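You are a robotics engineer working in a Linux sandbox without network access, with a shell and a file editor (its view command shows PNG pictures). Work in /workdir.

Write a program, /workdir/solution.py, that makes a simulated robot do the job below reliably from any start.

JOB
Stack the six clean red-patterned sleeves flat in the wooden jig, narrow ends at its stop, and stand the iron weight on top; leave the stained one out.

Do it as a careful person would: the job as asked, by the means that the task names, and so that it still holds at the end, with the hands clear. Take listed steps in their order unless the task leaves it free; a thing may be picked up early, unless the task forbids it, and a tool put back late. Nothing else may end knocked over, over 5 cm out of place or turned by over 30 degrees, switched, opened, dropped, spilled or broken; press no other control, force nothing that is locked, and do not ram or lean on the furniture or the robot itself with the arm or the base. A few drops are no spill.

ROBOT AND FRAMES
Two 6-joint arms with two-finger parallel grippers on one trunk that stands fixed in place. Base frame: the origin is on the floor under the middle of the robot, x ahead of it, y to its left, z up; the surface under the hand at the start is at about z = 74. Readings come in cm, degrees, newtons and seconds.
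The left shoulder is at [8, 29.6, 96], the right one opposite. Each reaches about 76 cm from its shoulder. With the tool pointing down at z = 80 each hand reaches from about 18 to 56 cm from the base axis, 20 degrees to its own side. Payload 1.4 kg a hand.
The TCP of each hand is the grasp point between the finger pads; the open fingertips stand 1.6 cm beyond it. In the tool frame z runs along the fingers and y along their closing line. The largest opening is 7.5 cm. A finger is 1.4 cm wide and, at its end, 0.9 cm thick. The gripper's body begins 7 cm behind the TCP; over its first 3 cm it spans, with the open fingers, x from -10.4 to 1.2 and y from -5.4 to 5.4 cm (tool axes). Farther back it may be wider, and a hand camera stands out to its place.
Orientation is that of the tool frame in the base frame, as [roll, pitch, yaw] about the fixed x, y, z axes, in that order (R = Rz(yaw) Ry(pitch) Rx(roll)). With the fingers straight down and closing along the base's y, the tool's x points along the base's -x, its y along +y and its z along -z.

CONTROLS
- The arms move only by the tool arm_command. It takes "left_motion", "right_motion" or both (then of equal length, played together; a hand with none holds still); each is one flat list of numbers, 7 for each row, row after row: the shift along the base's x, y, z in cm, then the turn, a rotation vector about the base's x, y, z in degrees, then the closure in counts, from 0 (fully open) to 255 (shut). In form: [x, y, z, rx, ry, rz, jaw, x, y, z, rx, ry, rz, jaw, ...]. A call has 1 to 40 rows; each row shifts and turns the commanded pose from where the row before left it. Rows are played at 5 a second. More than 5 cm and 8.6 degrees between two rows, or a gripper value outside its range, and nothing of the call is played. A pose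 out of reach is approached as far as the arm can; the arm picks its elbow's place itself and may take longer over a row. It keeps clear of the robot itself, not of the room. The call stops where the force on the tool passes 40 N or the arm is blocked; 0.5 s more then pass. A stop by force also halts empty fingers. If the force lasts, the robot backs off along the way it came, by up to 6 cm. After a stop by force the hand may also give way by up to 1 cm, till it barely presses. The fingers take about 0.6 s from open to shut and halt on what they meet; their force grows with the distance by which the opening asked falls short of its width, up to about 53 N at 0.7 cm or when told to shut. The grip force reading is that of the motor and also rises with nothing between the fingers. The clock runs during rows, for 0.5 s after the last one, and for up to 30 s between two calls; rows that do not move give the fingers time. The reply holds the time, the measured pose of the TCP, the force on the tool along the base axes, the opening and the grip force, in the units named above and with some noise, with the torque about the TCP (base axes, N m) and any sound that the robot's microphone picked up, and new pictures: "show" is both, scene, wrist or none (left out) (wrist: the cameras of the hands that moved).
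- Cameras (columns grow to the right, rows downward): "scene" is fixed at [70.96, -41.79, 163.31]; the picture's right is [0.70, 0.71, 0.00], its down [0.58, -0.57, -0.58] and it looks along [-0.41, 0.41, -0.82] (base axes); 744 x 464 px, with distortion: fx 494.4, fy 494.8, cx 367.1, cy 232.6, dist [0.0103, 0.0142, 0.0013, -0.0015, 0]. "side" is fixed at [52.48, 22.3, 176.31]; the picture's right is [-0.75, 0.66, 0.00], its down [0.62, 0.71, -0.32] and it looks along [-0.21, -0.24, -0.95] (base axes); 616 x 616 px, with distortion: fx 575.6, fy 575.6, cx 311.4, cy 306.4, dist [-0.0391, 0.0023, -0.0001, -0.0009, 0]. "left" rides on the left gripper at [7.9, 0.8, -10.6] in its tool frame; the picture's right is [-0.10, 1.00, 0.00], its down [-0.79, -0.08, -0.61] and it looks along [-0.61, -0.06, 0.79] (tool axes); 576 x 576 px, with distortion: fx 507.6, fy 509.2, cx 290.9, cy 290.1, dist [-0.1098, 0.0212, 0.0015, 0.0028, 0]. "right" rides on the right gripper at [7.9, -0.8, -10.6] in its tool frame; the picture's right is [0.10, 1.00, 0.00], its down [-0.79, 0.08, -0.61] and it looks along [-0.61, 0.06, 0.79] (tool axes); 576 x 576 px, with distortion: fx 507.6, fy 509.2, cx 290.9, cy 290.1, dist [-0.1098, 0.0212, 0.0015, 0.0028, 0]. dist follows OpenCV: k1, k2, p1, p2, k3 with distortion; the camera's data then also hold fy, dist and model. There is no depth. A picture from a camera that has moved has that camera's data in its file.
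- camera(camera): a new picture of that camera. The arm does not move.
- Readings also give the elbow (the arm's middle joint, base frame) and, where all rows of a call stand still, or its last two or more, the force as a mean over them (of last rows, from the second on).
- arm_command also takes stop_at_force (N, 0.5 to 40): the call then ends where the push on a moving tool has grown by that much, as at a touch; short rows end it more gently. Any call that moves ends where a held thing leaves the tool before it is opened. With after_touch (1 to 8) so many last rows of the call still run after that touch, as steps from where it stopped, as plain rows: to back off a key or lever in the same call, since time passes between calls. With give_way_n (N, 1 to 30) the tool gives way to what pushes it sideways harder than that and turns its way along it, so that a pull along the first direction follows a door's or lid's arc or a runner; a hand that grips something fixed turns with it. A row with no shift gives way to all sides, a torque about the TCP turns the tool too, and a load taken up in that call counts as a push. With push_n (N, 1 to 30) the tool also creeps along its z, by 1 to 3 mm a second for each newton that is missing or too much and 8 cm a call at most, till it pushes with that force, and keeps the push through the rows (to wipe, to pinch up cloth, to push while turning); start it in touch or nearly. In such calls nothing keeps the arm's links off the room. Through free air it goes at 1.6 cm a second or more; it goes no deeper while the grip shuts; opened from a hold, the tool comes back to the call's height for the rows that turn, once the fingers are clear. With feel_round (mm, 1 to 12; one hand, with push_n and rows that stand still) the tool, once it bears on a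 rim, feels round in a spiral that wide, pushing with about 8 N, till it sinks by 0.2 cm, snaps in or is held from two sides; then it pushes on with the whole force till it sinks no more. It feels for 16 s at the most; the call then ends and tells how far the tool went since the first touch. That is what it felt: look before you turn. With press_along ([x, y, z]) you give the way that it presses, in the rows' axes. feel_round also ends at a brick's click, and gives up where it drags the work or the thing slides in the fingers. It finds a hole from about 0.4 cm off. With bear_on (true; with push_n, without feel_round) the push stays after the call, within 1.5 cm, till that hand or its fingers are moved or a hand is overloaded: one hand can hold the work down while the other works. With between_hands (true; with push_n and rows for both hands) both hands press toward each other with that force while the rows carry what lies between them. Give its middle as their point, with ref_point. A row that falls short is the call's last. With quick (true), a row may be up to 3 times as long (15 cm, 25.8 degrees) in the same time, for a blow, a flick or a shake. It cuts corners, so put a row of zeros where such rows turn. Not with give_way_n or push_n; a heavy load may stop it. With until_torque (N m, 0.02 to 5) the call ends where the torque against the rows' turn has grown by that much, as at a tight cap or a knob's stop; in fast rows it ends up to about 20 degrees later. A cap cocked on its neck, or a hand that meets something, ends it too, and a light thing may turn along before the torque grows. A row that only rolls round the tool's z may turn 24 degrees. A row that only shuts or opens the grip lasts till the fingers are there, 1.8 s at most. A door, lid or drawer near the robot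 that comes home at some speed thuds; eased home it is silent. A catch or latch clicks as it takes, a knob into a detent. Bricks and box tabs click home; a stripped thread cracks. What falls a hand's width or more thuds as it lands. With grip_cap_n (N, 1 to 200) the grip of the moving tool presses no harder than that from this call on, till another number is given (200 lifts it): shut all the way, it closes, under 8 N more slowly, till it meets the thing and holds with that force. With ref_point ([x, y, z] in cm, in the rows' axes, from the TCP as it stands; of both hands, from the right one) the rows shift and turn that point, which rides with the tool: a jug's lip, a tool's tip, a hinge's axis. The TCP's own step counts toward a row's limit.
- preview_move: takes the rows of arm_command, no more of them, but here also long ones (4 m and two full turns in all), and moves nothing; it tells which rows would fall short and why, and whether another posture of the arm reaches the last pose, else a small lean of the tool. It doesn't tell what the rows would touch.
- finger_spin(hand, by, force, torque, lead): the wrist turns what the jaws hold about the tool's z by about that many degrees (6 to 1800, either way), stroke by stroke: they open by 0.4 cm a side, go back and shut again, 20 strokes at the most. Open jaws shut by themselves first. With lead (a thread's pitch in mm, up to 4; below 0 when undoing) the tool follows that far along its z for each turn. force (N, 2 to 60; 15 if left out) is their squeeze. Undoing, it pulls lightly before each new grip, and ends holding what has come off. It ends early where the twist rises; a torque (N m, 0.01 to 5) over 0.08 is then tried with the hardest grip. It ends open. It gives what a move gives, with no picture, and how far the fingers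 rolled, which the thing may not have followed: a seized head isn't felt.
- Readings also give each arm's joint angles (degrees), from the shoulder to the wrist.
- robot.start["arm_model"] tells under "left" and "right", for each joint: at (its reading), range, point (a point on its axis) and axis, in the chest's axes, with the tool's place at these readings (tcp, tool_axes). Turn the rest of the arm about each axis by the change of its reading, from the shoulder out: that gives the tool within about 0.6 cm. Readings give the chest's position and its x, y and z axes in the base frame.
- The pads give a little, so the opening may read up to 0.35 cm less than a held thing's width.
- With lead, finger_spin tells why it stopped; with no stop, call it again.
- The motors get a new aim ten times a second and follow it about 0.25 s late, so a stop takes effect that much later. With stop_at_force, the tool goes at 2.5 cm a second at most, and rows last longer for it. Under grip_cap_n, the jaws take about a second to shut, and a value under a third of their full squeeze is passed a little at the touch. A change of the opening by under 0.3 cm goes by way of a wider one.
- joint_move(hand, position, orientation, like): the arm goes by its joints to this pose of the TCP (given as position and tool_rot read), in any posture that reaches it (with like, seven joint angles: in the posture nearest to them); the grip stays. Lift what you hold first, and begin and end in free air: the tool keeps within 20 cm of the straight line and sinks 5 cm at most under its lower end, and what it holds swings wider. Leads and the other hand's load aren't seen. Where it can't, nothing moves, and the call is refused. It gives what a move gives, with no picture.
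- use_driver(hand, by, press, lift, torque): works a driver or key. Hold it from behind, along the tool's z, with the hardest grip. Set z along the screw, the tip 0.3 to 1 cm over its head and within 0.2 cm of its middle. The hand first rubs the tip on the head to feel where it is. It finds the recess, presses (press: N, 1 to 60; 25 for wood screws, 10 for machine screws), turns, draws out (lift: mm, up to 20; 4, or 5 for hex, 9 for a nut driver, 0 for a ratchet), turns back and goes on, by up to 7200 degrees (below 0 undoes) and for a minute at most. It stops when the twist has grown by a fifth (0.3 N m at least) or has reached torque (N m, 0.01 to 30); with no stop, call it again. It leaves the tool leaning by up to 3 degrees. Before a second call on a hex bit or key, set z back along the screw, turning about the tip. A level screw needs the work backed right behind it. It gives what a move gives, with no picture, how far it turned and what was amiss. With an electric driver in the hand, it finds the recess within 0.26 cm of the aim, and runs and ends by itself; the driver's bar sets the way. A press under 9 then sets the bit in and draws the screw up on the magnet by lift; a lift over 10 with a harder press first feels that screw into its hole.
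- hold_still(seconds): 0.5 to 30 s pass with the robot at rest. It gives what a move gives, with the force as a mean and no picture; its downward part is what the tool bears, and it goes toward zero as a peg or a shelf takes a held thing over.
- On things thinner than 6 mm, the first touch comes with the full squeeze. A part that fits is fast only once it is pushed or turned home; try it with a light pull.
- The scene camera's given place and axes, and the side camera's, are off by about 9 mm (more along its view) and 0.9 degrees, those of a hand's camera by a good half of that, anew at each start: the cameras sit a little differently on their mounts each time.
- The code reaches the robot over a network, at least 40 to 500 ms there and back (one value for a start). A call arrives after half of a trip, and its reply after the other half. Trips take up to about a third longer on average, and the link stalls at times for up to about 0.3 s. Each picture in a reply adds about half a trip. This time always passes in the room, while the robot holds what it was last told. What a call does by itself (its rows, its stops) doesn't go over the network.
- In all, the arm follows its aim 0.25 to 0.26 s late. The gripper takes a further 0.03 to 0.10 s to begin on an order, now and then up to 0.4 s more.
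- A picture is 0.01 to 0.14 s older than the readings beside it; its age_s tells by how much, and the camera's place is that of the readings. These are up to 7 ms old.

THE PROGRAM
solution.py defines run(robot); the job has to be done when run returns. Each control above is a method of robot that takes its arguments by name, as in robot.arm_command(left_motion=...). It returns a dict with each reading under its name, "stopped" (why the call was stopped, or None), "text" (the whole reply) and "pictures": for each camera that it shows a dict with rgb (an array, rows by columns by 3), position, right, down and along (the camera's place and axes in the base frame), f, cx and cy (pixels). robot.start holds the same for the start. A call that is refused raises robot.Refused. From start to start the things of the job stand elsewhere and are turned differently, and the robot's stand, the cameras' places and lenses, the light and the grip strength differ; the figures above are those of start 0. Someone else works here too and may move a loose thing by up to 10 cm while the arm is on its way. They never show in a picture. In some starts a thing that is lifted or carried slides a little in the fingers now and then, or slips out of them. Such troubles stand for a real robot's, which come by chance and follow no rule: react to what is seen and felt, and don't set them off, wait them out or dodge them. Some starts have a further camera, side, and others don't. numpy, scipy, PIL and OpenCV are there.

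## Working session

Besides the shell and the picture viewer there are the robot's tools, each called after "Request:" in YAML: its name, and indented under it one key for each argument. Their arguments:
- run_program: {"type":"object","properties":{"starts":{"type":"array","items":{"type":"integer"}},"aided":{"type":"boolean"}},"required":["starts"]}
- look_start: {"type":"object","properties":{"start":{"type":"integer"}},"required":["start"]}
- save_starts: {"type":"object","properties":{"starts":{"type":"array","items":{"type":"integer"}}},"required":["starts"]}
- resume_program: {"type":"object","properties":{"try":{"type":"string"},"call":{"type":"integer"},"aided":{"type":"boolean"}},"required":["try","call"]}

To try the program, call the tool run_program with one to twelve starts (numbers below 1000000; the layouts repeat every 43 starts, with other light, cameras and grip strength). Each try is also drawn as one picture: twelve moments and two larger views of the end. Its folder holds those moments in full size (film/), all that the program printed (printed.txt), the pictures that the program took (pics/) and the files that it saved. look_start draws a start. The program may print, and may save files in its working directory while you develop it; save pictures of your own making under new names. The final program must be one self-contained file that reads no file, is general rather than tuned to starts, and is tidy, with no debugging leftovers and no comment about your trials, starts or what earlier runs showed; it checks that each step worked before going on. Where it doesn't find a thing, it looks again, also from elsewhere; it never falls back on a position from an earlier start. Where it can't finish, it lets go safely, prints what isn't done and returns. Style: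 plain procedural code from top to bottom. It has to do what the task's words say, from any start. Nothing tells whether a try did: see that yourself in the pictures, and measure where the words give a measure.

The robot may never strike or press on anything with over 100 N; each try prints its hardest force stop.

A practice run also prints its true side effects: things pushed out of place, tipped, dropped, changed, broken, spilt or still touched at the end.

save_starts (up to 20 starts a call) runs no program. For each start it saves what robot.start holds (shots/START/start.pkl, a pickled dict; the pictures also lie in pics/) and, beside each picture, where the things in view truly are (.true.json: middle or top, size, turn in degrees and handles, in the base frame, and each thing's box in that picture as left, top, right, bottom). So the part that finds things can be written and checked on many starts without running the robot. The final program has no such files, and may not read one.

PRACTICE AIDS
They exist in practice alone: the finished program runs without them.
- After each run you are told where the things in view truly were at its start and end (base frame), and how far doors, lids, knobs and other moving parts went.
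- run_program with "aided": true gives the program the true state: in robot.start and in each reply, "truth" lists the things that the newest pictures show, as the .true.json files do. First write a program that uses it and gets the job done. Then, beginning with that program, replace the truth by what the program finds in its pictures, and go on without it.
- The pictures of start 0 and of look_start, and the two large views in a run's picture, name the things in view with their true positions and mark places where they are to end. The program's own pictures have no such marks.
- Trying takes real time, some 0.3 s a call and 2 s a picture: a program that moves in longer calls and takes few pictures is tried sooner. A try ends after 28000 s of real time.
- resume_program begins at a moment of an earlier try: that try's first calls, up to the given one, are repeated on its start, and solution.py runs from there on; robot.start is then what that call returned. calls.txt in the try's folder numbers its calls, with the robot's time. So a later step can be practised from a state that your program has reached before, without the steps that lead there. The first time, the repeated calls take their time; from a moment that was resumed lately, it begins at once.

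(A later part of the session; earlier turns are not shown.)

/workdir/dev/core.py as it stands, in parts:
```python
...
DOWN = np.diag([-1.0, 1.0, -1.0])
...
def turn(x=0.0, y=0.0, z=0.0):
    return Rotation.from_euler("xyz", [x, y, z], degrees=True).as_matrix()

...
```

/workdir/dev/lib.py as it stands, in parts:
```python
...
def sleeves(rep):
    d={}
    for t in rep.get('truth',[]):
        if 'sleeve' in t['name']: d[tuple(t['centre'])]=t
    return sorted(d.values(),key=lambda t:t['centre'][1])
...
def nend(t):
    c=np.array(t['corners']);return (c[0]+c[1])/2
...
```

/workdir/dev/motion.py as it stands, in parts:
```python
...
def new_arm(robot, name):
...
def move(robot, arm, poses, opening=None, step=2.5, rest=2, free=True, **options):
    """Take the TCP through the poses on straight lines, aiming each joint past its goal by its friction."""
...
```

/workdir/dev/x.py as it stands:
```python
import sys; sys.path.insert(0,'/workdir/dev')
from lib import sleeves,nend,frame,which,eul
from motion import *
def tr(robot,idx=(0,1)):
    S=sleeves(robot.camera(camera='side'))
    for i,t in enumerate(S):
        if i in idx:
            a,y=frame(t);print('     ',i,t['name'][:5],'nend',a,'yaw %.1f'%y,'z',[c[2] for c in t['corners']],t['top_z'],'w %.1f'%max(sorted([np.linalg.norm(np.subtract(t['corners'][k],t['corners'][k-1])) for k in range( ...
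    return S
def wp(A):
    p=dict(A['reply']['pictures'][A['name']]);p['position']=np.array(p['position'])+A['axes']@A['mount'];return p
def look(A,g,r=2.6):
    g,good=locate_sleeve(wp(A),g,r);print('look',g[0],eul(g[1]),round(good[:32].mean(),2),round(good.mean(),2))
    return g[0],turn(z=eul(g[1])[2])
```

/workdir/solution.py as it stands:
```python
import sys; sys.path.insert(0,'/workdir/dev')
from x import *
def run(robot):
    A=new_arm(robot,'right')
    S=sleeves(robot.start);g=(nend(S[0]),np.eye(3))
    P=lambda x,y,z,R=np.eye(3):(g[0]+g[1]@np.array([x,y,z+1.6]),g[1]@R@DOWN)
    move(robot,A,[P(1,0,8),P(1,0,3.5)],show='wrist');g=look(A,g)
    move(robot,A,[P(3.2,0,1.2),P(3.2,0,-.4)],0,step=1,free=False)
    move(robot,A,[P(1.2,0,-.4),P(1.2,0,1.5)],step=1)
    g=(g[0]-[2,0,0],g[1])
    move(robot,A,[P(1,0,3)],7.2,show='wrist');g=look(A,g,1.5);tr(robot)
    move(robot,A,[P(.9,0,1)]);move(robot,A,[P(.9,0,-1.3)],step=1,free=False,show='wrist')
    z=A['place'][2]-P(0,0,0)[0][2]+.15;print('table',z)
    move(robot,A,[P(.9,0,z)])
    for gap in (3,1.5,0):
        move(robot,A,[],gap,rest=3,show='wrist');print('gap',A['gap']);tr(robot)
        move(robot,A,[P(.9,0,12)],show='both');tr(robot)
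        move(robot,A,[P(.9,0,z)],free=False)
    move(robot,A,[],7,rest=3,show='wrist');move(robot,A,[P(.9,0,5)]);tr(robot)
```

View /workdir/start0/pics/000_scene.png

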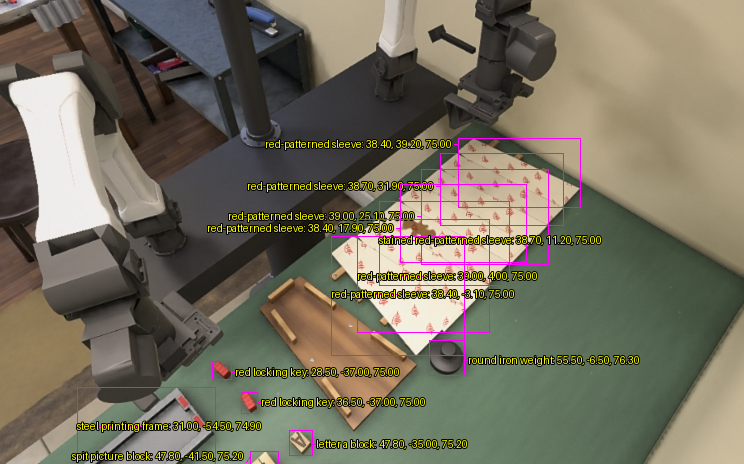

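```bash
cd /workdir && for r in runs/01[0-9]_* runs/020*; do echo == $r $(ls $r/pics | wc -l); done; ls runs/020_start1; cat dev/mont.py dev/zoom.py; cat shots/1/pics/000_side.true.json | head -c 3000
```

```text
== runs/010_start1 40
== runs/011_start1 42
== runs/011_start11 44
== runs/011_start7 44
== runs/012_start1 50
== runs/012_start7 40
== runs/013_start1 52
== runs/014_start1 14
== runs/015_start1 40
== runs/016_start1 48
== runs/017_start1 34
== runs/018_start1 34
== runs/019_start1 34
== runs/020_start1 50
calls.txt
film
film.png
pics
printed.txt
solution.py
import sys,cv2,numpy as np,os
def montage(ims,cols,w=None):
    if w: ims=[cv2.resize(i,(w,int(i.shape[0]*w/i.shape[1])),interpolation=cv2.INTER_AREA if w<i.shape[1] else cv2.INTER_CUBIC) for i in ims]
    H=max(i.shape[0] for i in ims);W=max(i.shape[1] for i in ims)
    rows=(len(ims)+cols-1)//cols
    M=np.zeros((rows*H,cols*W,3),np.uint8)
    for k,i in enumerate(ims): M[k//cols*H:k//cols*H+i.shape[0],k%cols*W:k%cols*W+i.shape[1]]=i
    return M
if __name__=='__main__':
    out=sys.argv[1];cols=int(sys.argv[2]);w=int(sys.argv[3])
    ims=[]
    for f in sys.argv[4:]:
        i=cv2.imread(f)
        if i is None: continue
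        cv2.putText(i,f[-34:],(4,16),0,0.55,(0,0,0),3);cv2.putText(i,f[-34:],(4,16),0,0.55,(0,255,255),1)
        ims.append(i)
    cv2.imwrite(out,montage(ims,cols,w))
import sys,cv2,numpy as np
sys.path.insert(0,'/workdir/dev');from mont import montage
def zoom(f,x0,y0,x1,y1,s,g=.7):
    im=cv2.imread(f)[y0:y1,x0:x1];im=cv2.resize(im,None,fx=s,fy=s,interpolation=cv2.INTER_CUBIC);im=(255*(im/255.)**g).astype(np.uint8)
    for x in range((x0+19)//20*20,x1,20):
        cv2.line(im,(int((x-x0+.5)*s),0),(int((x-x0+.5)*s),8),(0,255,255));cv2.putText(im,str(x),(int((x-x0)*s)-10,20),0,.35,(0,255,255))
    for y in range((y0+19)//20*20,y1,20):
        cv2.line(im,(0,int((y-y0+.5)*s)),(8,int((y-y0+.5)*s)),(0,255,255));cv2.putText(im,str(y),(10,int((y-y0)*s)+5),0,.35,(0,255,255))
    return im
if __name__=='__main__':
    a=list(map(int,sys.argv[1].split(',')));cv2.imwrite('/workdir/dev/m1.png',montage([zoom(f,*a) for f in sys.argv[2:]],len(sys.argv)-2))
{"time_s": 0.0, "things": [{"name": "red-patterned sleeve", "centre": [43.4, 39.2, 75.0], "corners": [[29.7, 41.8, 75.0], [29.7, 36.2, 75.0], [56.6, 33.3, 75.0], [56.4, 45.3, 75.0]], "top_z": 75.1, "box": [461, 268, 519, 396]}, {"name": "red-patterned sleeve", "centre": [43.7, 31.9, 75.0], "corners": [[30.0, 34.8, 75.0], [30.0, 29.2, 75.0], [56.7, 25.7, 75.0], [56.9, 37.7, 75.1]], "top_z": 75.1, "box": [429, 269, 483, 399]}, {"name": "red-patterned sleeve", "centre": [44.0, 25.1, 75.0], "corners": [[30.3, 27.8, 75.0], [30.3, 22.2, 75.0], [57.1, 19.1, 75.0], [57.1, 31.1, 75.1]], "top_z": 75.1, "box": [384, 271, 451, 400]}, {"name": "red-patterned sleeve", "centre": [43.4, 17.9, 75.0], "corners": [[29.7, 20.8, 75.0], [29.7, 15.2, 75.0], [56.5, 11.8, 75.0], [56.5, 23.8, 75.1]], "top_z": 75.1, "box": [367, 284, 416, 397]}, {"name": "red-patterned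 sleeve", "centre": [44.0, 3.9, 75.0], "corners": [[30.3, 6.8, 75.0], [30.3, 1.2, 75.0], [57.1, -2.1, 75.0], [57.1, 9.9, 75.1]], "top_z": 75.1, "box": [281, 270, 349, 400]}, {"name": "red-patterned sleeve", "centre": [43.4, -3.2, 75.0], "corners": [[29.7, -0.2, 75.0], [29.7, -5.8, 75.0], [56.4, -9.3, 75.0], [56.6, 2.7, 75.1]], "top_z": 75.1, "box": [246, 268, 314, 397]}, {"name": "round iron weight", "centre": [63.7, -15.8, 76.3], "size": [6.2, 6.2, 4.6], "yaw": -60.0, "tilt": 0, "foot_top_z": [74.0, 78.6], "box": [204, 416, 235, 448]}, {"name": "red locking key", "centre": [33.5, -37.0, 75.0], "size": [1.4, 3.0, 2.0], "yaw": -83.0, "tilt": 0, "foot_top_z": [74.0, 76.0], "box": [121, 281, 131, 296]}, {"name": "steel printing frame", "centre": [36.0, -54.5, 74.9], "size": [20.6, 10.6, 1.8], "yaw": -90.0, "tilt": 0, "foot_top_z": [74.0, 75.8], "box": [-5, 275, 95, 325]}, {"name": "red locking key", "centre": [41.5, -37.0, 75.0], "size": [1.4, 3.0, 2.0], "yaw": -98.0, "tilt": 0, "foot_top_z": [74.0, 76.0], "box": [117, 317, 129, 333]}, {"name": "stained red-patterned sleeve", "centre": [43.7, 11.1, 75.0], "corners": [[30.0, 13.8, 75.0], [30.0, 8.2, 75.0], [56.9, 5.3, 75.0], [56.7, 17.3, 75.1]], "top_z": 75.1, "box": [331, 269, 385, 398]}, {"name": "spit picture block", "centre": [52.8, -41.5, 75.2], "size": [5.5, 3.0, 2.3], "yaw": -2.0, "tilt": 0, "foot_top_z": [74.0, 76.3], "box": [87, 364, 109, 392]}, {"name": "letter r block", "centre": [52.8, -48.0, 75.2], "size": [1.7, 3.0, 2.3], "yaw": -96.0, "tilt": 0, "foot_top_z": [74.0, 76.3], "box": [60, 370, 75, 386]}, {"name": "letter a block", "centre": [52.8, -35.0, 75.2], "size": [2.0, 3.0, 2.3], "yaw": -87.0, "tilt": 0, "foot_top_z": [74.0, 76.3], "box": [123, 370, 136, 386]}, {"name": "letter a block", "centre": [60.5, -46.1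, 75.2], "size": [2.0, 3.0, 2.3], "yaw": 88.0, "tilt": 0, "foot_top_z": [74.0, 76.3], "box": [66, 408, 81, 423]}, {"name": "letter o block", "centre": [60.5, -40.6, 75.2], "size": [1.9, 3.0, 2.3], "yaw": -85.0, "tilt": 0, "foot_top_z": [74.0, 76.3], "box": [93, 408, 106, 423]}]}
```

```bash
cd /workdir && for r in runs/011_start1 runs/012_start1 runs/013_start1; do echo == $r; cat $r/solution.py | tail -32; ls $r/pics | grep png | tr '\n' ' '; done
```

```text
== runs/011_start1
import sys; sys.path.insert(0,'/workdir/dev')
from lib import *
def run(robot):
    s=which(robot);print('start',s)
    L=H(robot,'left');L.m=mount(robot,'left')
    S=sleeves(robot.start);p=nend(S[0]);print(p)
    mode=MODES[s]
    if mode=='width':
        L.rel((0,0,0),jaw=jaw(6.3))
        g=aim(L,(p,np.eye(3)),(0.7,0,3.2))
        L.rel((0,0,-4.2),n=5,still=1);shot(L,'down')
        L.rel((0,0,0),jaw=jaw(4),n=3);shot(L,'4')
        L.rel((0,0,0),jaw=255,n=3);shot(L,'0')
    if mode=='top':
        L.rel((0,0,0),jaw=jaw(4.2))
        g=aim(L,(p,np.eye(3)),(2,0,3.2))
        L.rel((0,0,-5.2),n=5,still=1);shot(L,'down')
        L.rel((0,0,0),jaw=jaw(2.5),n=3);shot(L,'4')
        L.rel((0,0,0),jaw=255,n=3);shot(L,'0')
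    if mode=='mid':
        L.rel((0,0,0),jaw=jaw(6))
        g=aim(L,(p,np.eye(3)),(2,0,4))
        L.rel((9.5,-.5,0),n=5)
        L.rel((0,0,-5),n=5,still=1);shot(L,'down')
        L.rel((0,0,0),jaw=jaw(4),n=3);shot(L,'4')
        L.rel((0,0,0),jaw=255,n=3);shot(L,'0')
    L.rel((0,0,8),n=6);shot(L,'up')
    L.rel((0,0,10),n=6,still=3);shot(L,'up')
MODES={1:'width',7:'top',11:'mid'}
000_left.png 000_right.png 000_scene.png 000_side.png 005_left.png 012_left.png 015_left.png 015_scene.png 016_side.png 018_left.png 018_scene.png 019_side.png 022_left.png 022_scene.png 023_side.png 025_left.png 025_scene.png 026_side.png 028_left.png 028_scene.png 029_side.png == runs/012_start1
import sys; sys.path.insert(0,'/workdir/dev')
from lib import *
def run(robot):
    s=which(robot);print('start',s)
    L=H(robot,'right');L.m=mount(robot,'right')
    S=sleeves(robot.start);p=nend(S[0]);print(p)
    L.go((33,-10,90),R0,it=1)
    g=aim(L,(p,np.eye(3)),(3,0,4),n=1)
    off=g[0]-p;print('off',off)
    for x,y,gap,push in TR[s]:
        print('TRIAL',x,y,gap,push)
        a,yaw=frame(S[0]);Y=rot('z',yaw)
        L.jaw=jaw(gap)
        settle(L,a+off+Y@np.array([x,y,3.]),Y@R0,tol=.3,n=4)
        L.rel((0,0,-2.5),n=3)
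        L.rel((0,0,0),n=3,push_n=push,show='wrist');L.pr('down')
        L.rel((0,0,0),n=6,jaw=255,push_n=push,show='wrist');L.pr('shut');print(L.last['text'][:200])
        z=L.pos()[2]
        L.rel((0,0,8),n=6,show='wrist');L.pr('up');tr(L)
        L.rel((0,0,-6.5),n=5);L.pr('dn')
        L.rel((0,0,0),jaw=jaw(gap),n=3);L.rel((0,0,5),n=3);S=tr(L)
TR={1:[(11.5,0,5.5,10),(15,-.5,5.5,10),(8,0,4.5,10),(11.5,0,4,15)],7:[(15,-2.8,5,6),(8,-2.2,4.5,6),(11.5,-2.5,4.5,6)]}
000_left.png 000_right.png 000_scene.png 000_side.png 004_right.png 009_right.png 010_right.png 012_right.png 013_side.png 018_side.png 025_right.png 026_right.png 028_right.png 029_side.png 034_side.png 040_right.png 041_right.png 042_right.png 044_side.png 048_side.png 055_right.png 057_right.png 058_right.png 059_side.png 064_side.png == runs/013_start1
import sys; sys.path.insert(0,'/workdir/dev')
from lib import *
def run(robot):
    L=H(robot,'right');L.m=mount(robot,'right')
    S=sleeves(robot.start);p=nend(S[0]);print(p)
    phi=56;g=6.5;R=rot('x',phi)@R0
    L.jaw=jaw(g)
    tip=R@np.array([0,-g/2,1.6])
    e=p+np.array([15,-4.6,0])
    print(L.preview(e+(0,-1,5)-tip,R)['text'][:300])
    L.go(e+(0,-1,7)-tip,R,it=1,step=4)
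    settle(L,e+(-1,-1.5,3)-tip,R,tol=.4,n=3)
    G=look(L,(p,np.eye(3)))
    L.rel((0,0,-3),n=3,still=1,show='wrist');L.pr('d');print(L.pos()+tip)
    L.rel((0,0,-2.5),n=3,still=1,show='wrist');L.pr('d');print(L.pos()+tip)
    L.rel((0,1.5,0),n=3,still=1,show='wrist');L.pr('f');tr(L)
    L.rel((0,1.5,0),n=3,still=1,show='wrist');L.pr('f');tr(L)
    L.rel((0,0,2),jaw=255,n=4,still=1,show='both');L.pr('c');tr(L)
    L.rel((0,0,6),n=4,still=1,show='both');L.pr('up');tr(L)
    L.rel((0,0,8),n=4,still=2,show='both');L.pr('up');tr(L)
    L.rel((0,0,0),(30,0,0),n=5,still=2,show='both');L.pr('flat');tr(L)
    L.rel((0,0,0),(-60,0,0),n=10,still=2,show='both');L.pr('hang');tr(L)
000_left.png 000_right.png 000_scene.png 000_side.png 007_right.png 008_right.png 009_right.png 011_right.png 012_side.png 013_right.png 014_side.png 015_right.png 015_scene.png 016_side.png 017_right.png 017_scene.png 018_side.png 019_right.png 019_scene.png 020_side.png 021_right.png 021_scene.png 022_side.png 023_right.png 023_scene.png 024_side.png 
```

```bash
cd /workdir && cat runs/012_start1/printed.txt | cut -c1-220 | head -70; cd runs/012_start1/pics && python3 /workdir/dev/mont.py /workdir/dev/a.png 4 450 009_right.png 010_right.png 012_right.png 025_right.png 026_right.png 028_right.png 040_right.png 041_right.png 042_right.png 055_right.png 057_right.png 058_right.png
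```

```text
start 1
[29.7 -3.  75. ]
settle 1 [-0.05 -0.11 -0.27] [-0.  -0.4  0.9]
look [28.5  -3.33 75.84] [ 1.14  7.41 -0.6 ] 0.97 0.73
off [-1.2  -0.33  0.84]
TRIAL 11.5 0 5.5 10
settle 2 [ 0.   -0.23  0.03] [-0.1   0.2  -0.04]
down t 12.8 p [40.06, -3.19, 76.89] r [-180.0, -0.2, 179.9] F [-3.8, -1.9, 6.6] gap 5.48 gf 0.2 stop None
shut t 19.6 p [40.24, -2.95, 76.78] r [179.3, 0.0, 179.9] F [-8.0, -5.1, 12.6] gap 0.49 gf 6.3 stop None
t: 19.6
left_position: [29.79, 15.4, 96.56]
left_tool_rot: [179.9, 0.5, 179.5]
left_force: [0.3, 0.2, 0.0]
left_mean force: [-0.04, -0.05, 0.16]
left_torque: [0.0, 0.02, -0.01]
left_finger_gap: 7.49
l
up t 21.5 p [39.54, -3.67, 79.63] r [-179.0, -1.8, 179.8] F [-1.1, -0.2, -3.0] gap 0.2 gf 52.8 stop None
     0 red-p nend [29.55 -3.05 77.  ] yaw -0.9 z [76.9, 82.4, 83.8, 77.1] 83.8
     1 red-p nend [30.3  3.  75. ] yaw -6.5 z [75.0, 75.0, 75.0, 75.0] 75.1
dn t 23.6 p [40.2, -3.18, 76.9] r [179.8, -0.1, 179.8] F [1.3, 1.3, 7.0] gap 0.2 gf 53.4 stop None
     0 red-p nend [29.75 -2.9  75.9 ] yaw 3.9 z [76.0, 75.8, 77.7, 79.6] 79.6
     1 red-p nend [29.7  4.6 75. ] yaw -3.5 z [75.0, 75.0, 75.1, 75.0] 75.1
TRIAL 15 -0.5 5.5 10
settle 3 [-0.21 -0.15 -0.76] [-0.35  0.68 -0.08]
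down t 34.4 p [43.83, -2.52, 76.71] r [179.9, 0.5, -176.1] F [-1.0, 0.8, 3.3] gap 5.47 gf 0.3 stop None
shut t 41.2 p [43.81, -2.7, 76.33] r [-180.0, 0.2, -176.1] F [-2.9, -1.8, 12.8] gap 0.37 gf 20.0 stop None
t: 41.2
left_position: [29.79, 15.4, 96.56]
left_tool_rot: [179.9, 0.5, 179.5]
left_force: [-0.6, 0.0, -0.5]
left_mean force: [0.03, -0.13, -0.11]
left_torque: [0.01, 0.01, 0.0]
left_finger_gap: 7.49

up t 43.2 p [42.94, -3.35, 78.29] r [-178.6, -2.3, -176.2] F [0.4, 0.9, -2.9] gap 0.26 gf 15.6 stop None
     0 red-p nend [29.85 -6.   77.9 ] yaw 6.0 z [77.9, 77.9, 83.5, 81.7] 83.6
     1 red-p nend [28.55  1.9  74.9 ] yaw -0.4 z [74.9, 74.9, 75.0, 75.1] 75.1
dn t 45.2 p [43.69, -2.86, 76.58] r [-179.8, -0.1, -176.2] F [-1.2, -0.5, 8.6] gap 0.27 gf 16.4 stop None
     0 red-p nend [30.3 -7.  77.5] yaw 4.8 z [77.0, 78.0, 81.2, 80.5] 81.2
     1 red-p nend [28.55  1.7  74.4 ] yaw 2.0 z [74.2, 74.6, 75.1, 75.1] 76.0
TRIAL 8 0 4.5 10
settle 3 [-0.11 -0.03 -0.14] [-0.13  0.39  0.16]
down t 59.6 p [37.78, -6.14, 79.37] r [178.7, 2.5, -175.3] F [1.1, 0.9, 2.1] gap 4.51 gf 0.1 stop None
shut t 61.9 p [37.85, -6.08, 77.02] r [178.9, 2.2, -175.3] F [1.1, 0.4, 3.3] gap 0.0 gf 38.8 stop None
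t: 61.9
left_position: [29.79, 15.4, 96.56]
left_tool_rot: [179.9, 0.5, 179.5]
left_force: [0.1, 0.1, 1.0]
left_mean force: [-0.23, -0.11, 0.01]
left_torque: [0.02, -0.03, 0.0]
left_finger_gap: 7.49
l
up t 63.9 p [37.14, -6.61, 82.5] r [179.9, 0.3, -175.3] F [0.2, -0.7, -3.0] gap 0.0 gf 39.2 stop None
     0 red-p nend [31.15 -8.55 81.3 ] yaw 10.8 z [81.4, 81.2, 83.5, 79.2] 83.5
     1 red-p nend [28.25  1.25 74.85] yaw 3.2 z [74.8, 74.9, 75.0, 75.1] 75.1
dn t 65.9 p [37.56, -6.24, 78.43] r [179.2, 1.7, -175.3] F [1.0, 0.0, 2.6] gap 0.0 gf 39.1 stop None
     0 red-p nend [31.25 -8.95 80.95] yaw 13.4 z [81.0, 80.9, 83.5, 79.3] 83.5
     1 red-p nend [28.25  1.25 74.85] yaw 3.2 z [74.8, 74.9, 75.0, 75.1] 75.1
TRIAL 11.5 0 4 15
settle 3 [ 0.09 -0.08 -0.35] [ 0.1   0.02 -0.46]
down t 76.4 p [41.48, -6.48, 81.28] r [179.9, 0.6, -166.4] F [-1.0, 0.7, 2.3] gap 4.02 gf 0.1 stop None
shut t 78.5 p [41.51, -6.46, 78.19] r [179.9, 0.5, -166.3] F [0.0, 0.5, 2.7] gap 0.01 gf 38.3 stop None
t: 78.5
left_position: [29.79, 15.4, 96.56]
left_tool_rot: [179.9, 0.5, 179.5]
left_force: [-0.2, -0.2, 0.1]
left_mean force: [-0.01, 0.08, -0.05]
left_torque: [-0.02, -0.01, 0.02]
left_finger_gap: 7.
```

View /workdir/dev/a.png

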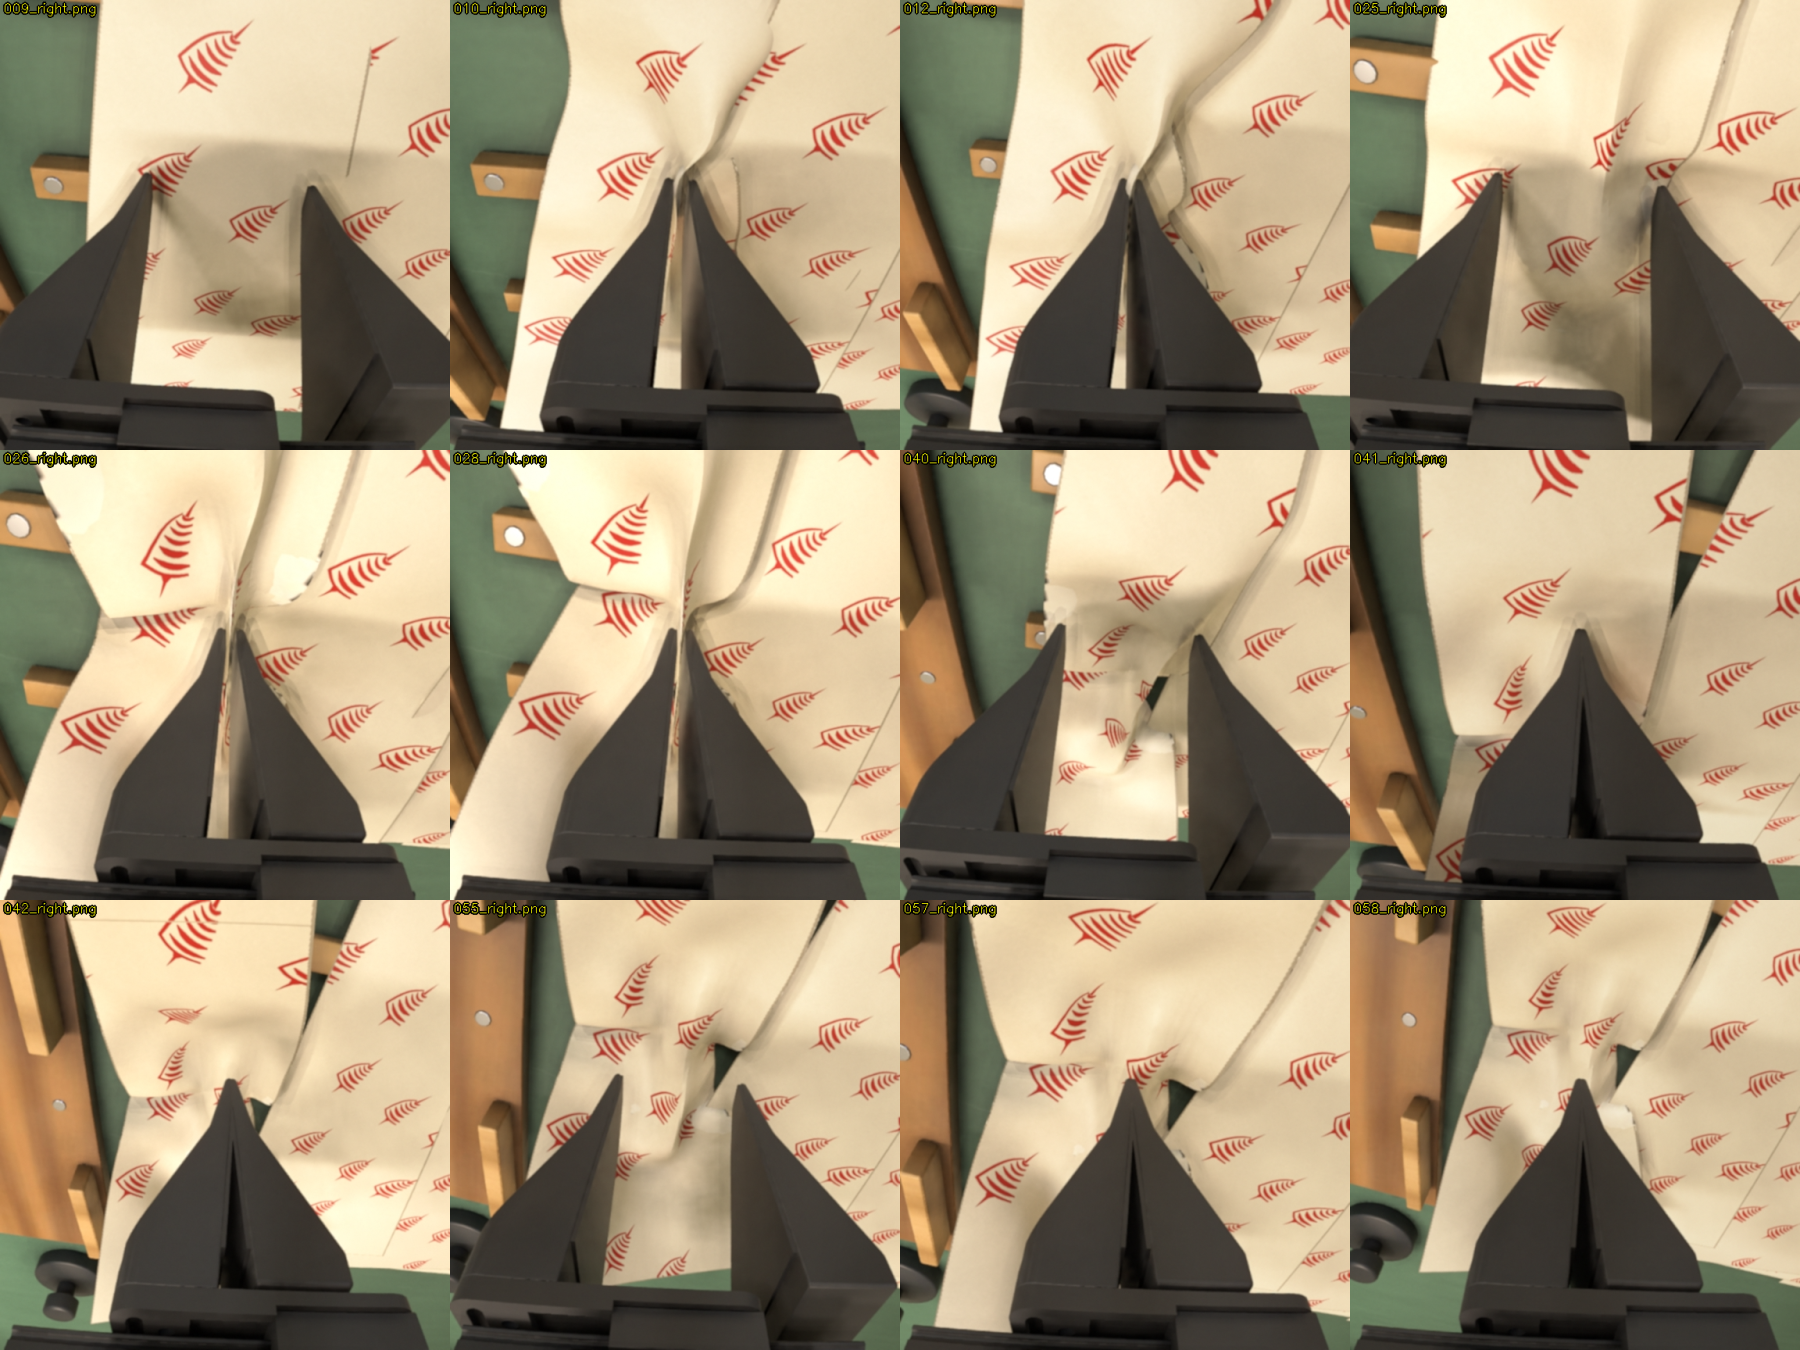

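```bash
cd /workdir
cat runs/019_start1/solution.py; cat > solution.py <<'E'
import sys; sys.path.insert(0,'/workdir/dev')
from x import *
import motion,builtins
def run(robot):
    A=new_arm(robot,'right')
    S=sleeves(robot.start);p=nend(S[0])+[-1.1,-.6,.8]
    P=lambda x,y,z,R=np.eye(3),g=0:(p+np.array([x,y,z])-R@DOWN@np.array([0,-g/2,1.6]),R@DOWN)
    R=turn(x=30)
    move(robot,A,[P(15,-2,6,R),P(15,-2,1.5,R)],0)
    move(robot,A,[P(15,-2,-.5,R)],step=1,free=False,rest=1)
    move(robot,A,[P(15,5,-.5,R),P(15,5,3,R)],step=1,show='wrist');tr(robot)
    for phi,yaw in ((45,0),(45,-17),(55,-17)):
        R=turn(x=phi,z=yaw);g=4;out=[]
        move(robot,A,[P(12,-2,3,R,g)],g,show='wrist')
        for x in np.arange(12,17.6,.6):
            move(robot,A,[P(x,-2,1.5,R,g)],step=1.5,rest=1,free=False)
            move(robot,A,[P(x,-2,-1.4,R,g)],step=.8,rest=1,free=False,**({'show':'wrist'} if abs(x-14.4)<.1 else {}))
            t=A['place']+A['axes']@np.array([0,-g/2,1.6])-p
            out.append(np.r_[x,t,A['force']])
            move(robot,A,[P(x,-2,1.5,R,g)],step=3,rest=0,free=False)
        print(phi,yaw);print(np.array(out))
E
```

```text
import sys; sys.path.insert(0,'/workdir/dev')
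from lib import sleeves,nend,frame
from motion import *
def tr(robot,idx=(0,1)):
    for i,t in enumerate(sleeves(robot.camera(camera='side'))):
        if i in idx:
            a,y=frame(t);print('     ',i,t['name'][:5],'nend',a,'yaw %.1f'%y,'z',[c[2] for c in t['corners']],t['top_z'])
def run(robot):
    A=new_arm(robot,'right')
    S=sleeves(robot.start);p=nend(S[0]);print(p)
    phi=37;g=4;R=turn(x=phi)@DOWN
    tip=R@np.array([0,-g/2,1.6])
    e=p+np.array([13.6,-4.4,0])+(-1.0,-1,1.2)-tip
    P=lambda *d:(e+d,R)
    move(robot,A,[P(0,-1.5,6),P(0,-1.5,2)],g)
    move(robot,A,[P(0,-1.5,1)],show='wrist')
    move(robot,A,[P(0,-1.5,-1.6)],step=1,free=False,show='wrist')
    z=A['place'][2]-e[2];print('table',z)
    move(robot,A,[P(0,-1.5,z+.28)],show='wrist')
    move(robot,A,[P(0,1.5,z+.3)],step=.6,free=False,show='wrist');tr(robot)
    move(robot,A,[],0,rest=4,show='wrist');tr(robot);print(A['gap'])
    move(robot,A,[P(0,1,4)],show='both');tr(robot)
    move(robot,A,[P(0,0,12)],show='both');tr(robot)
    if A['gap']>0.05:
        move(robot,A,[(e+(0,0,12),turn(x=75)@DOWN)],show='both');tr(robot)
        move(robot,A,[(e+(0,0,12),turn(x=25)@DOWN)],show='both');tr(robot)
    print(A['lead'])
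```

Request:
run_program:
  starts: [1]
  aided: true

```text
start 1: the program ran to its end; ended at 131 s after 97 calls; force stops 0; side effects: none; picture: runs/021_start1/film.png
truly, at the start (base frame, cm): red-patterned sleeve middle [43.4, 39.2, 75.0]; red-patterned sleeve middle [43.7, 31.9, 75.0]; red-patterned sleeve middle [44.0, 25.1, 75.0]; red-patterned sleeve middle [43.4, 17.9, 75.0]; red-patterned sleeve middle [44.0, 3.9, 75.0]; red-patterned sleeve middle [43.4, -3.2, 75.0]; round iron weight middle [63.7, -15.8, 76.3], turned -60.0 degrees; red locking key middle [33.5, -37.0, 75.0], turned -83.0 degrees; steel printing frame middle [36.0, -54.5, 74.9], turned -90.0 degrees; red locking key middle [41.5, -37.0, 75.0], turned -98.0 degrees; stained red-patterned sleeve middle [43.7, 11.1, 75.0]; spit picture block middle [52.8, -41.5, 75.2], turned -2.0 degrees; letter r block middle [52.8, -48.0, 75.2], turned -96.0 degrees; letter a block middle [52.8, -35.0, 75.2], turned -87.0 degrees; letter a block middle [60.5, -46.1, 75.2], turned 88.0 degrees; letter o block middle [60.5, -40.6, 75.2], turned -85.0 degrees
truly, at the end (base frame, cm): red-patterned sleeve middle [43.4, 39.2, 75.0]; red-patterned sleeve middle [43.7, 31.9, 75.0]; red-patterned sleeve middle [44.0, 25.1, 75.0]; red-patterned sleeve middle [43.4, 17.9, 75.0]; red-patterned sleeve middle [44.5, 6.2, 75.1]; red-patterned sleeve middle [44.1, 1.7, 75.1]; round iron weight middle [63.7, -15.8, 76.3], turned -60.0 degrees; stained red-patterned sleeve middle [43.7, 11.1, 75.0]; letter a block middle [52.8, -35.0, 75.2], turned -87.0 degrees; red locking key middle [41.5, -37.0, 75.0], turned -98.0 degrees; letter m block middle [60.5, -35.0, 75.2], turned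 -94.0 degrees; red locking key middle [33.5, -37.0, 75.0], turned -83.0 degrees; spit picture block middle [52.8, -41.5, 75.2], turned -2.0 degrees; letter o block middle [60.5, -40.6, 75.2], turned -85.0 degrees; letter r block middle [52.8, -48.0, 75.2], turned -96.0 degrees; letter a block middle [60.5, -46.1, 75.2], turned 88.0 degrees
5  1.5 -3.5] gap 4.0 
  mv t 101.7 err [ 0.39 -0.04  0.08] [ 0.08 -0.76  0.  ] F [-5.2  0.1  2.9] gap 4.0 
  mv t 103.4 err [0.27 0.2  0.82] [ 1.11 -1.17  0.31] F [-3.7 -2.   7. ] gap 4.0 
  mv t 104.5 err [0.27 0.01 0.36] [ 0.46 -0.87 -0.1 ] F [ 3.7  1.  -2.8] gap 4.01 
  mv t 105.5 err [ 0.36 -0.02  0.28] [ 0.18 -0.79 -0.1 ] F [-5.6 -0.7  3.6] gap 4.01 
  mv t 107.4 err [0.74 0.49 1.15] [ 1.34 -2.49  0.73] F [-5.  -1.5  7.5] gap 3.96 
  mv t 108.3 err [0.25 0.09 0.11] [ 0.6  -1.12  0.21] F [ 3.5  2.  -3.7] gap 4.01 
  mv t 109.4 err [ 0.42 -0.11  0.14] [ 0.05 -0.85 -0.3 ] F [-5.4 -0.5  1.7] gap 4.01 
  mv t 111.1 err [0.68 0.53 1.31] [ 1.86 -2.53  1.04] F [-5.4 -2.   6.7] gap 4.0 
  mv t 112.1 err [ 0.23 -0.    0.02] [ 0.6  -1.12  0.11] F [ 3.5  1.3 -3.6] gap 3.97 
  mv t 113.1 err [0.22 0.09 0.21] [ 0.14 -0.57 -0.1 ] F [-5.6 -1.1  2.5] gap 3.97 
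  mv t 114.8 err [0.58 0.44 1.24] [ 1.73 -2.6   1.04] F [-4.7  0.1  5.4] gap 3.99 
  mv t 115.7 err [0.15 0.14 0.  ] [ 0.47 -1.19  0.21] F [ 3.7  1.1 -3.9] gap 4.0 
  mv t 116.8 err [ 0.29 -0.1   0.16] [-0.05 -0.82 -0.5 ] F [-6.2 -0.3  2.8] gap 4.0 
  mv t 118.5 err [0.64 0.5  1.32] [ 1.72 -3.01  1.35] F [-5.2 -1.4  5.5] gap 3.99 
  mv t 119.3 err [ 0.24  0.04 -0.09] [ 0.57 -1.22  0.31] F [ 4.5  0.9 -3.3] gap 3.98 
  mv t 120.4 err [ 0.49 -0.    0.25] [ 0.14 -0.57 -0.2 ] F [-5.1 -0.8  3.1] gap 3.98 
  mv t 122.1 err [0.75 0.32 1.4 ] [ 1.23 -3.19  0.55] F [-2.  -0.6  8.2] gap 3.96 
  mv t 123.0 err [ 0.14  0.06 -0.17] [ 0.47 -1.19  0.21] F [ 4.6  1.1 -2.5] gap 3.98 
  mv t 124.1 err [ 0.53 -0.07  0.32] [ 0.09 -1.07  0.  ] F [-4.4 -1.   3. ] gap 3.98 
  mv t 126.0 err [0.75 0.38 1.45] [ 1.41 -3.66  0.66] F [-2.7 -1.4  7.8] gap 3.99 
  mv t 127.0 err [ 0.11 -0.17  0.14] [ 0.24 -0.91 -0.3 ] F [ 3.8  1.5 -3. ] gap 4.01 
  mv t 128.1 err [0.21 0.03 0.29] [ 0.21 -0.69  0.  ] F [-5.7 -1.2  3.1] gap 4.01 
  mv t 130.0 err [1.09 0.36 1.49] [ 1.26 -3.41  0.26] F [-6.2 -1.3  7.2] gap 3.99 
  mv t 130.9 err [ 0.12  0.04 -0.32] [ 0.47 -1.19  0.21] F [ 3.2  1.3 -3.9] gap 3.99 
55 -17
[[12.   11.96 -1.87 -0.11 -7.9  -5.9  11.3 ]
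 [12.6  12.67 -1.85 -0.04 -6.1  -6.8  10.7 ]
 [13.2  13.52 -1.75 -0.57 -3.7  -2.    7.  ]
 [13.8  14.65 -1.45 -0.24 -5.   -1.5   7.5 ]
 [14.4  15.19 -1.39 -0.08 -5.4  -2.    6.7 ]
 [15.   15.69 -1.48 -0.15 -4.7   0.1   5.4 ]
 [15.6  16.37 -1.42 -0.06 -5.2  -1.4   5.5 ]
 [16.2  17.09 -1.63  0.01 -2.   -0.6   8.2 ]
 [16.8  17.71 -1.56  0.07 -2.7  -1.4   7.8 ]
 [17.4  18.64 -1.59  0.11 -6.2  -1.3   7.2 ]]
```

```bash
cd /workdir && grep -v '  mv' runs/021_start1/printed.txt; head -5 runs/021_start1/printed.txt; cd runs/021_start1/pics; python3 /workdir/dev/mont.py /workdir/dev/a.png 4 450 $(ls *right.png *side.png | tail -n +3); ls
```

```text
      0 red-p nend [30.65  4.4  75.05] yaw -11.2 z [75.0, 75.0, 75.1, 75.1] 75.1 w 12.0
      1 red-p nend [30.95  8.25 75.05] yaw -8.6 z [75.0, 75.0, 75.1, 75.1] 75.1 w 12.0
45 0
[[12.   11.85 -1.99  0.07 -2.9  -4.1   9.3 ]
 [12.6  12.43 -1.95  0.03 -0.9  -3.8  11.3 ]
 [13.2  12.99 -1.88  0.06 -2.6  -2.3  10.1 ]
 [13.8  13.53 -1.97 -0.93 -0.7  -1.9   5.5 ]
 [14.4  14.19 -1.92 -0.91 -0.8  -1.4   5.6 ]
 [15.   14.77 -1.88 -0.89 -1.8  -1.7   5.1 ]
 [15.6  15.43 -1.85 -0.85 -1.4  -0.4   5.3 ]
 [16.2  15.96 -1.81 -0.82 -0.1  -0.8   5.6 ]
 [16.8  16.68 -1.88 -0.79 -1.2  -0.6   5.4 ]
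 [17.4  17.03 -1.96 -0.75 -3.8  -1.1   5.7 ]]
45 -17
[[12.   11.63 -2.09 -0.13 -2.3  -5.6  11.4 ]
 [12.6  12.47 -1.92 -0.15 -1.5  -4.9  11.5 ]
 [13.2  12.92 -1.93 -0.11 -1.   -4.2   9.5 ]
 [13.8  13.64 -1.82 -0.87  0.5  -1.5   6.6 ]
 [14.4  14.34 -1.91 -1.1  -0.9  -1.9   5.8 ]
 [15.   14.7  -1.83 -1.08 -0.1  -1.    4.9 ]
 [15.6  15.59 -1.81 -1.08 -0.8   0.2   4.3 ]
 [16.2  15.97 -1.74 -1.02 -0.4  -1.    4.9 ]
 [16.8  17.09 -1.79 -0.93 -6.   -0.4   4.3 ]
 [17.4  17.49 -1.65 -0.9  -6.6  -0.7   3.3 ]]
55 -17
[[12.   11.96 -1.87 -0.11 -7.9  -5.9  11.3 ]
 [12.6  12.67 -1.85 -0.04 -6.1  -6.8  10.7 ]
 [13.2  13.52 -1.75 -0.57 -3.7  -2.    7.  ]
 [13.8  14.65 -1.45 -0.24 -5.   -1.5   7.5 ]
 [14.4  15.19 -1.39 -0.08 -5.4  -2.    6.7 ]
 [15.   15.69 -1.48 -0.15 -4.7   0.1   5.4 ]
 [15.6  16.37 -1.42 -0.06 -5.2  -1.4   5.5 ]
 [16.2  17.09 -1.63  0.01 -2.   -0.6   8.2 ]
 [16.8  17.71 -1.56  0.07 -2.7  -1.4   7.8 ]
 [17.4  18.64 -1.59  0.11 -6.2  -1.3   7.2 ]]
  mv t 5.1 err [-0.58 -0.11 -0.54] [-0.5  0.9  0.1] F [0.1 0.2 2.5] gap 0.02 
  mv t 6.4 err [0.08 0.03 0.29] [ 0.1 -0.2 -0.2] F [-7.4 -2.1  2.9] gap 0.02 
  mv t 9.7 err [ 0.07 -0.1  -0.05] [-0.3  0.  -0.3] F [-1.   0.2 -3. ] gap 0.02 
      0 red-p nend [30.65  4.4  75.05] yaw -11.2 z [75.0, 75.0, 75.1, 75.1] 75.1 w 12.0
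      1 red-p nend [30.95  8.25 75.05] yaw -8.6 z [75.0, 75.0, 75.1, 75.1] 75.1 w 12.0
000_left.json
000_left.png
000_right.json
000_right.png
000_scene.json
000_scene.png
000_side.json
000_side.png
004_right.json
004_right.png
005_side.json
005_side.png
006_right.json
006_right.png
023_right.json
023_right.png
044_right.json
044_right.png
061_right.json
061_right.png
082_right.json
082_right.png
099_right.json
099_right.png
```

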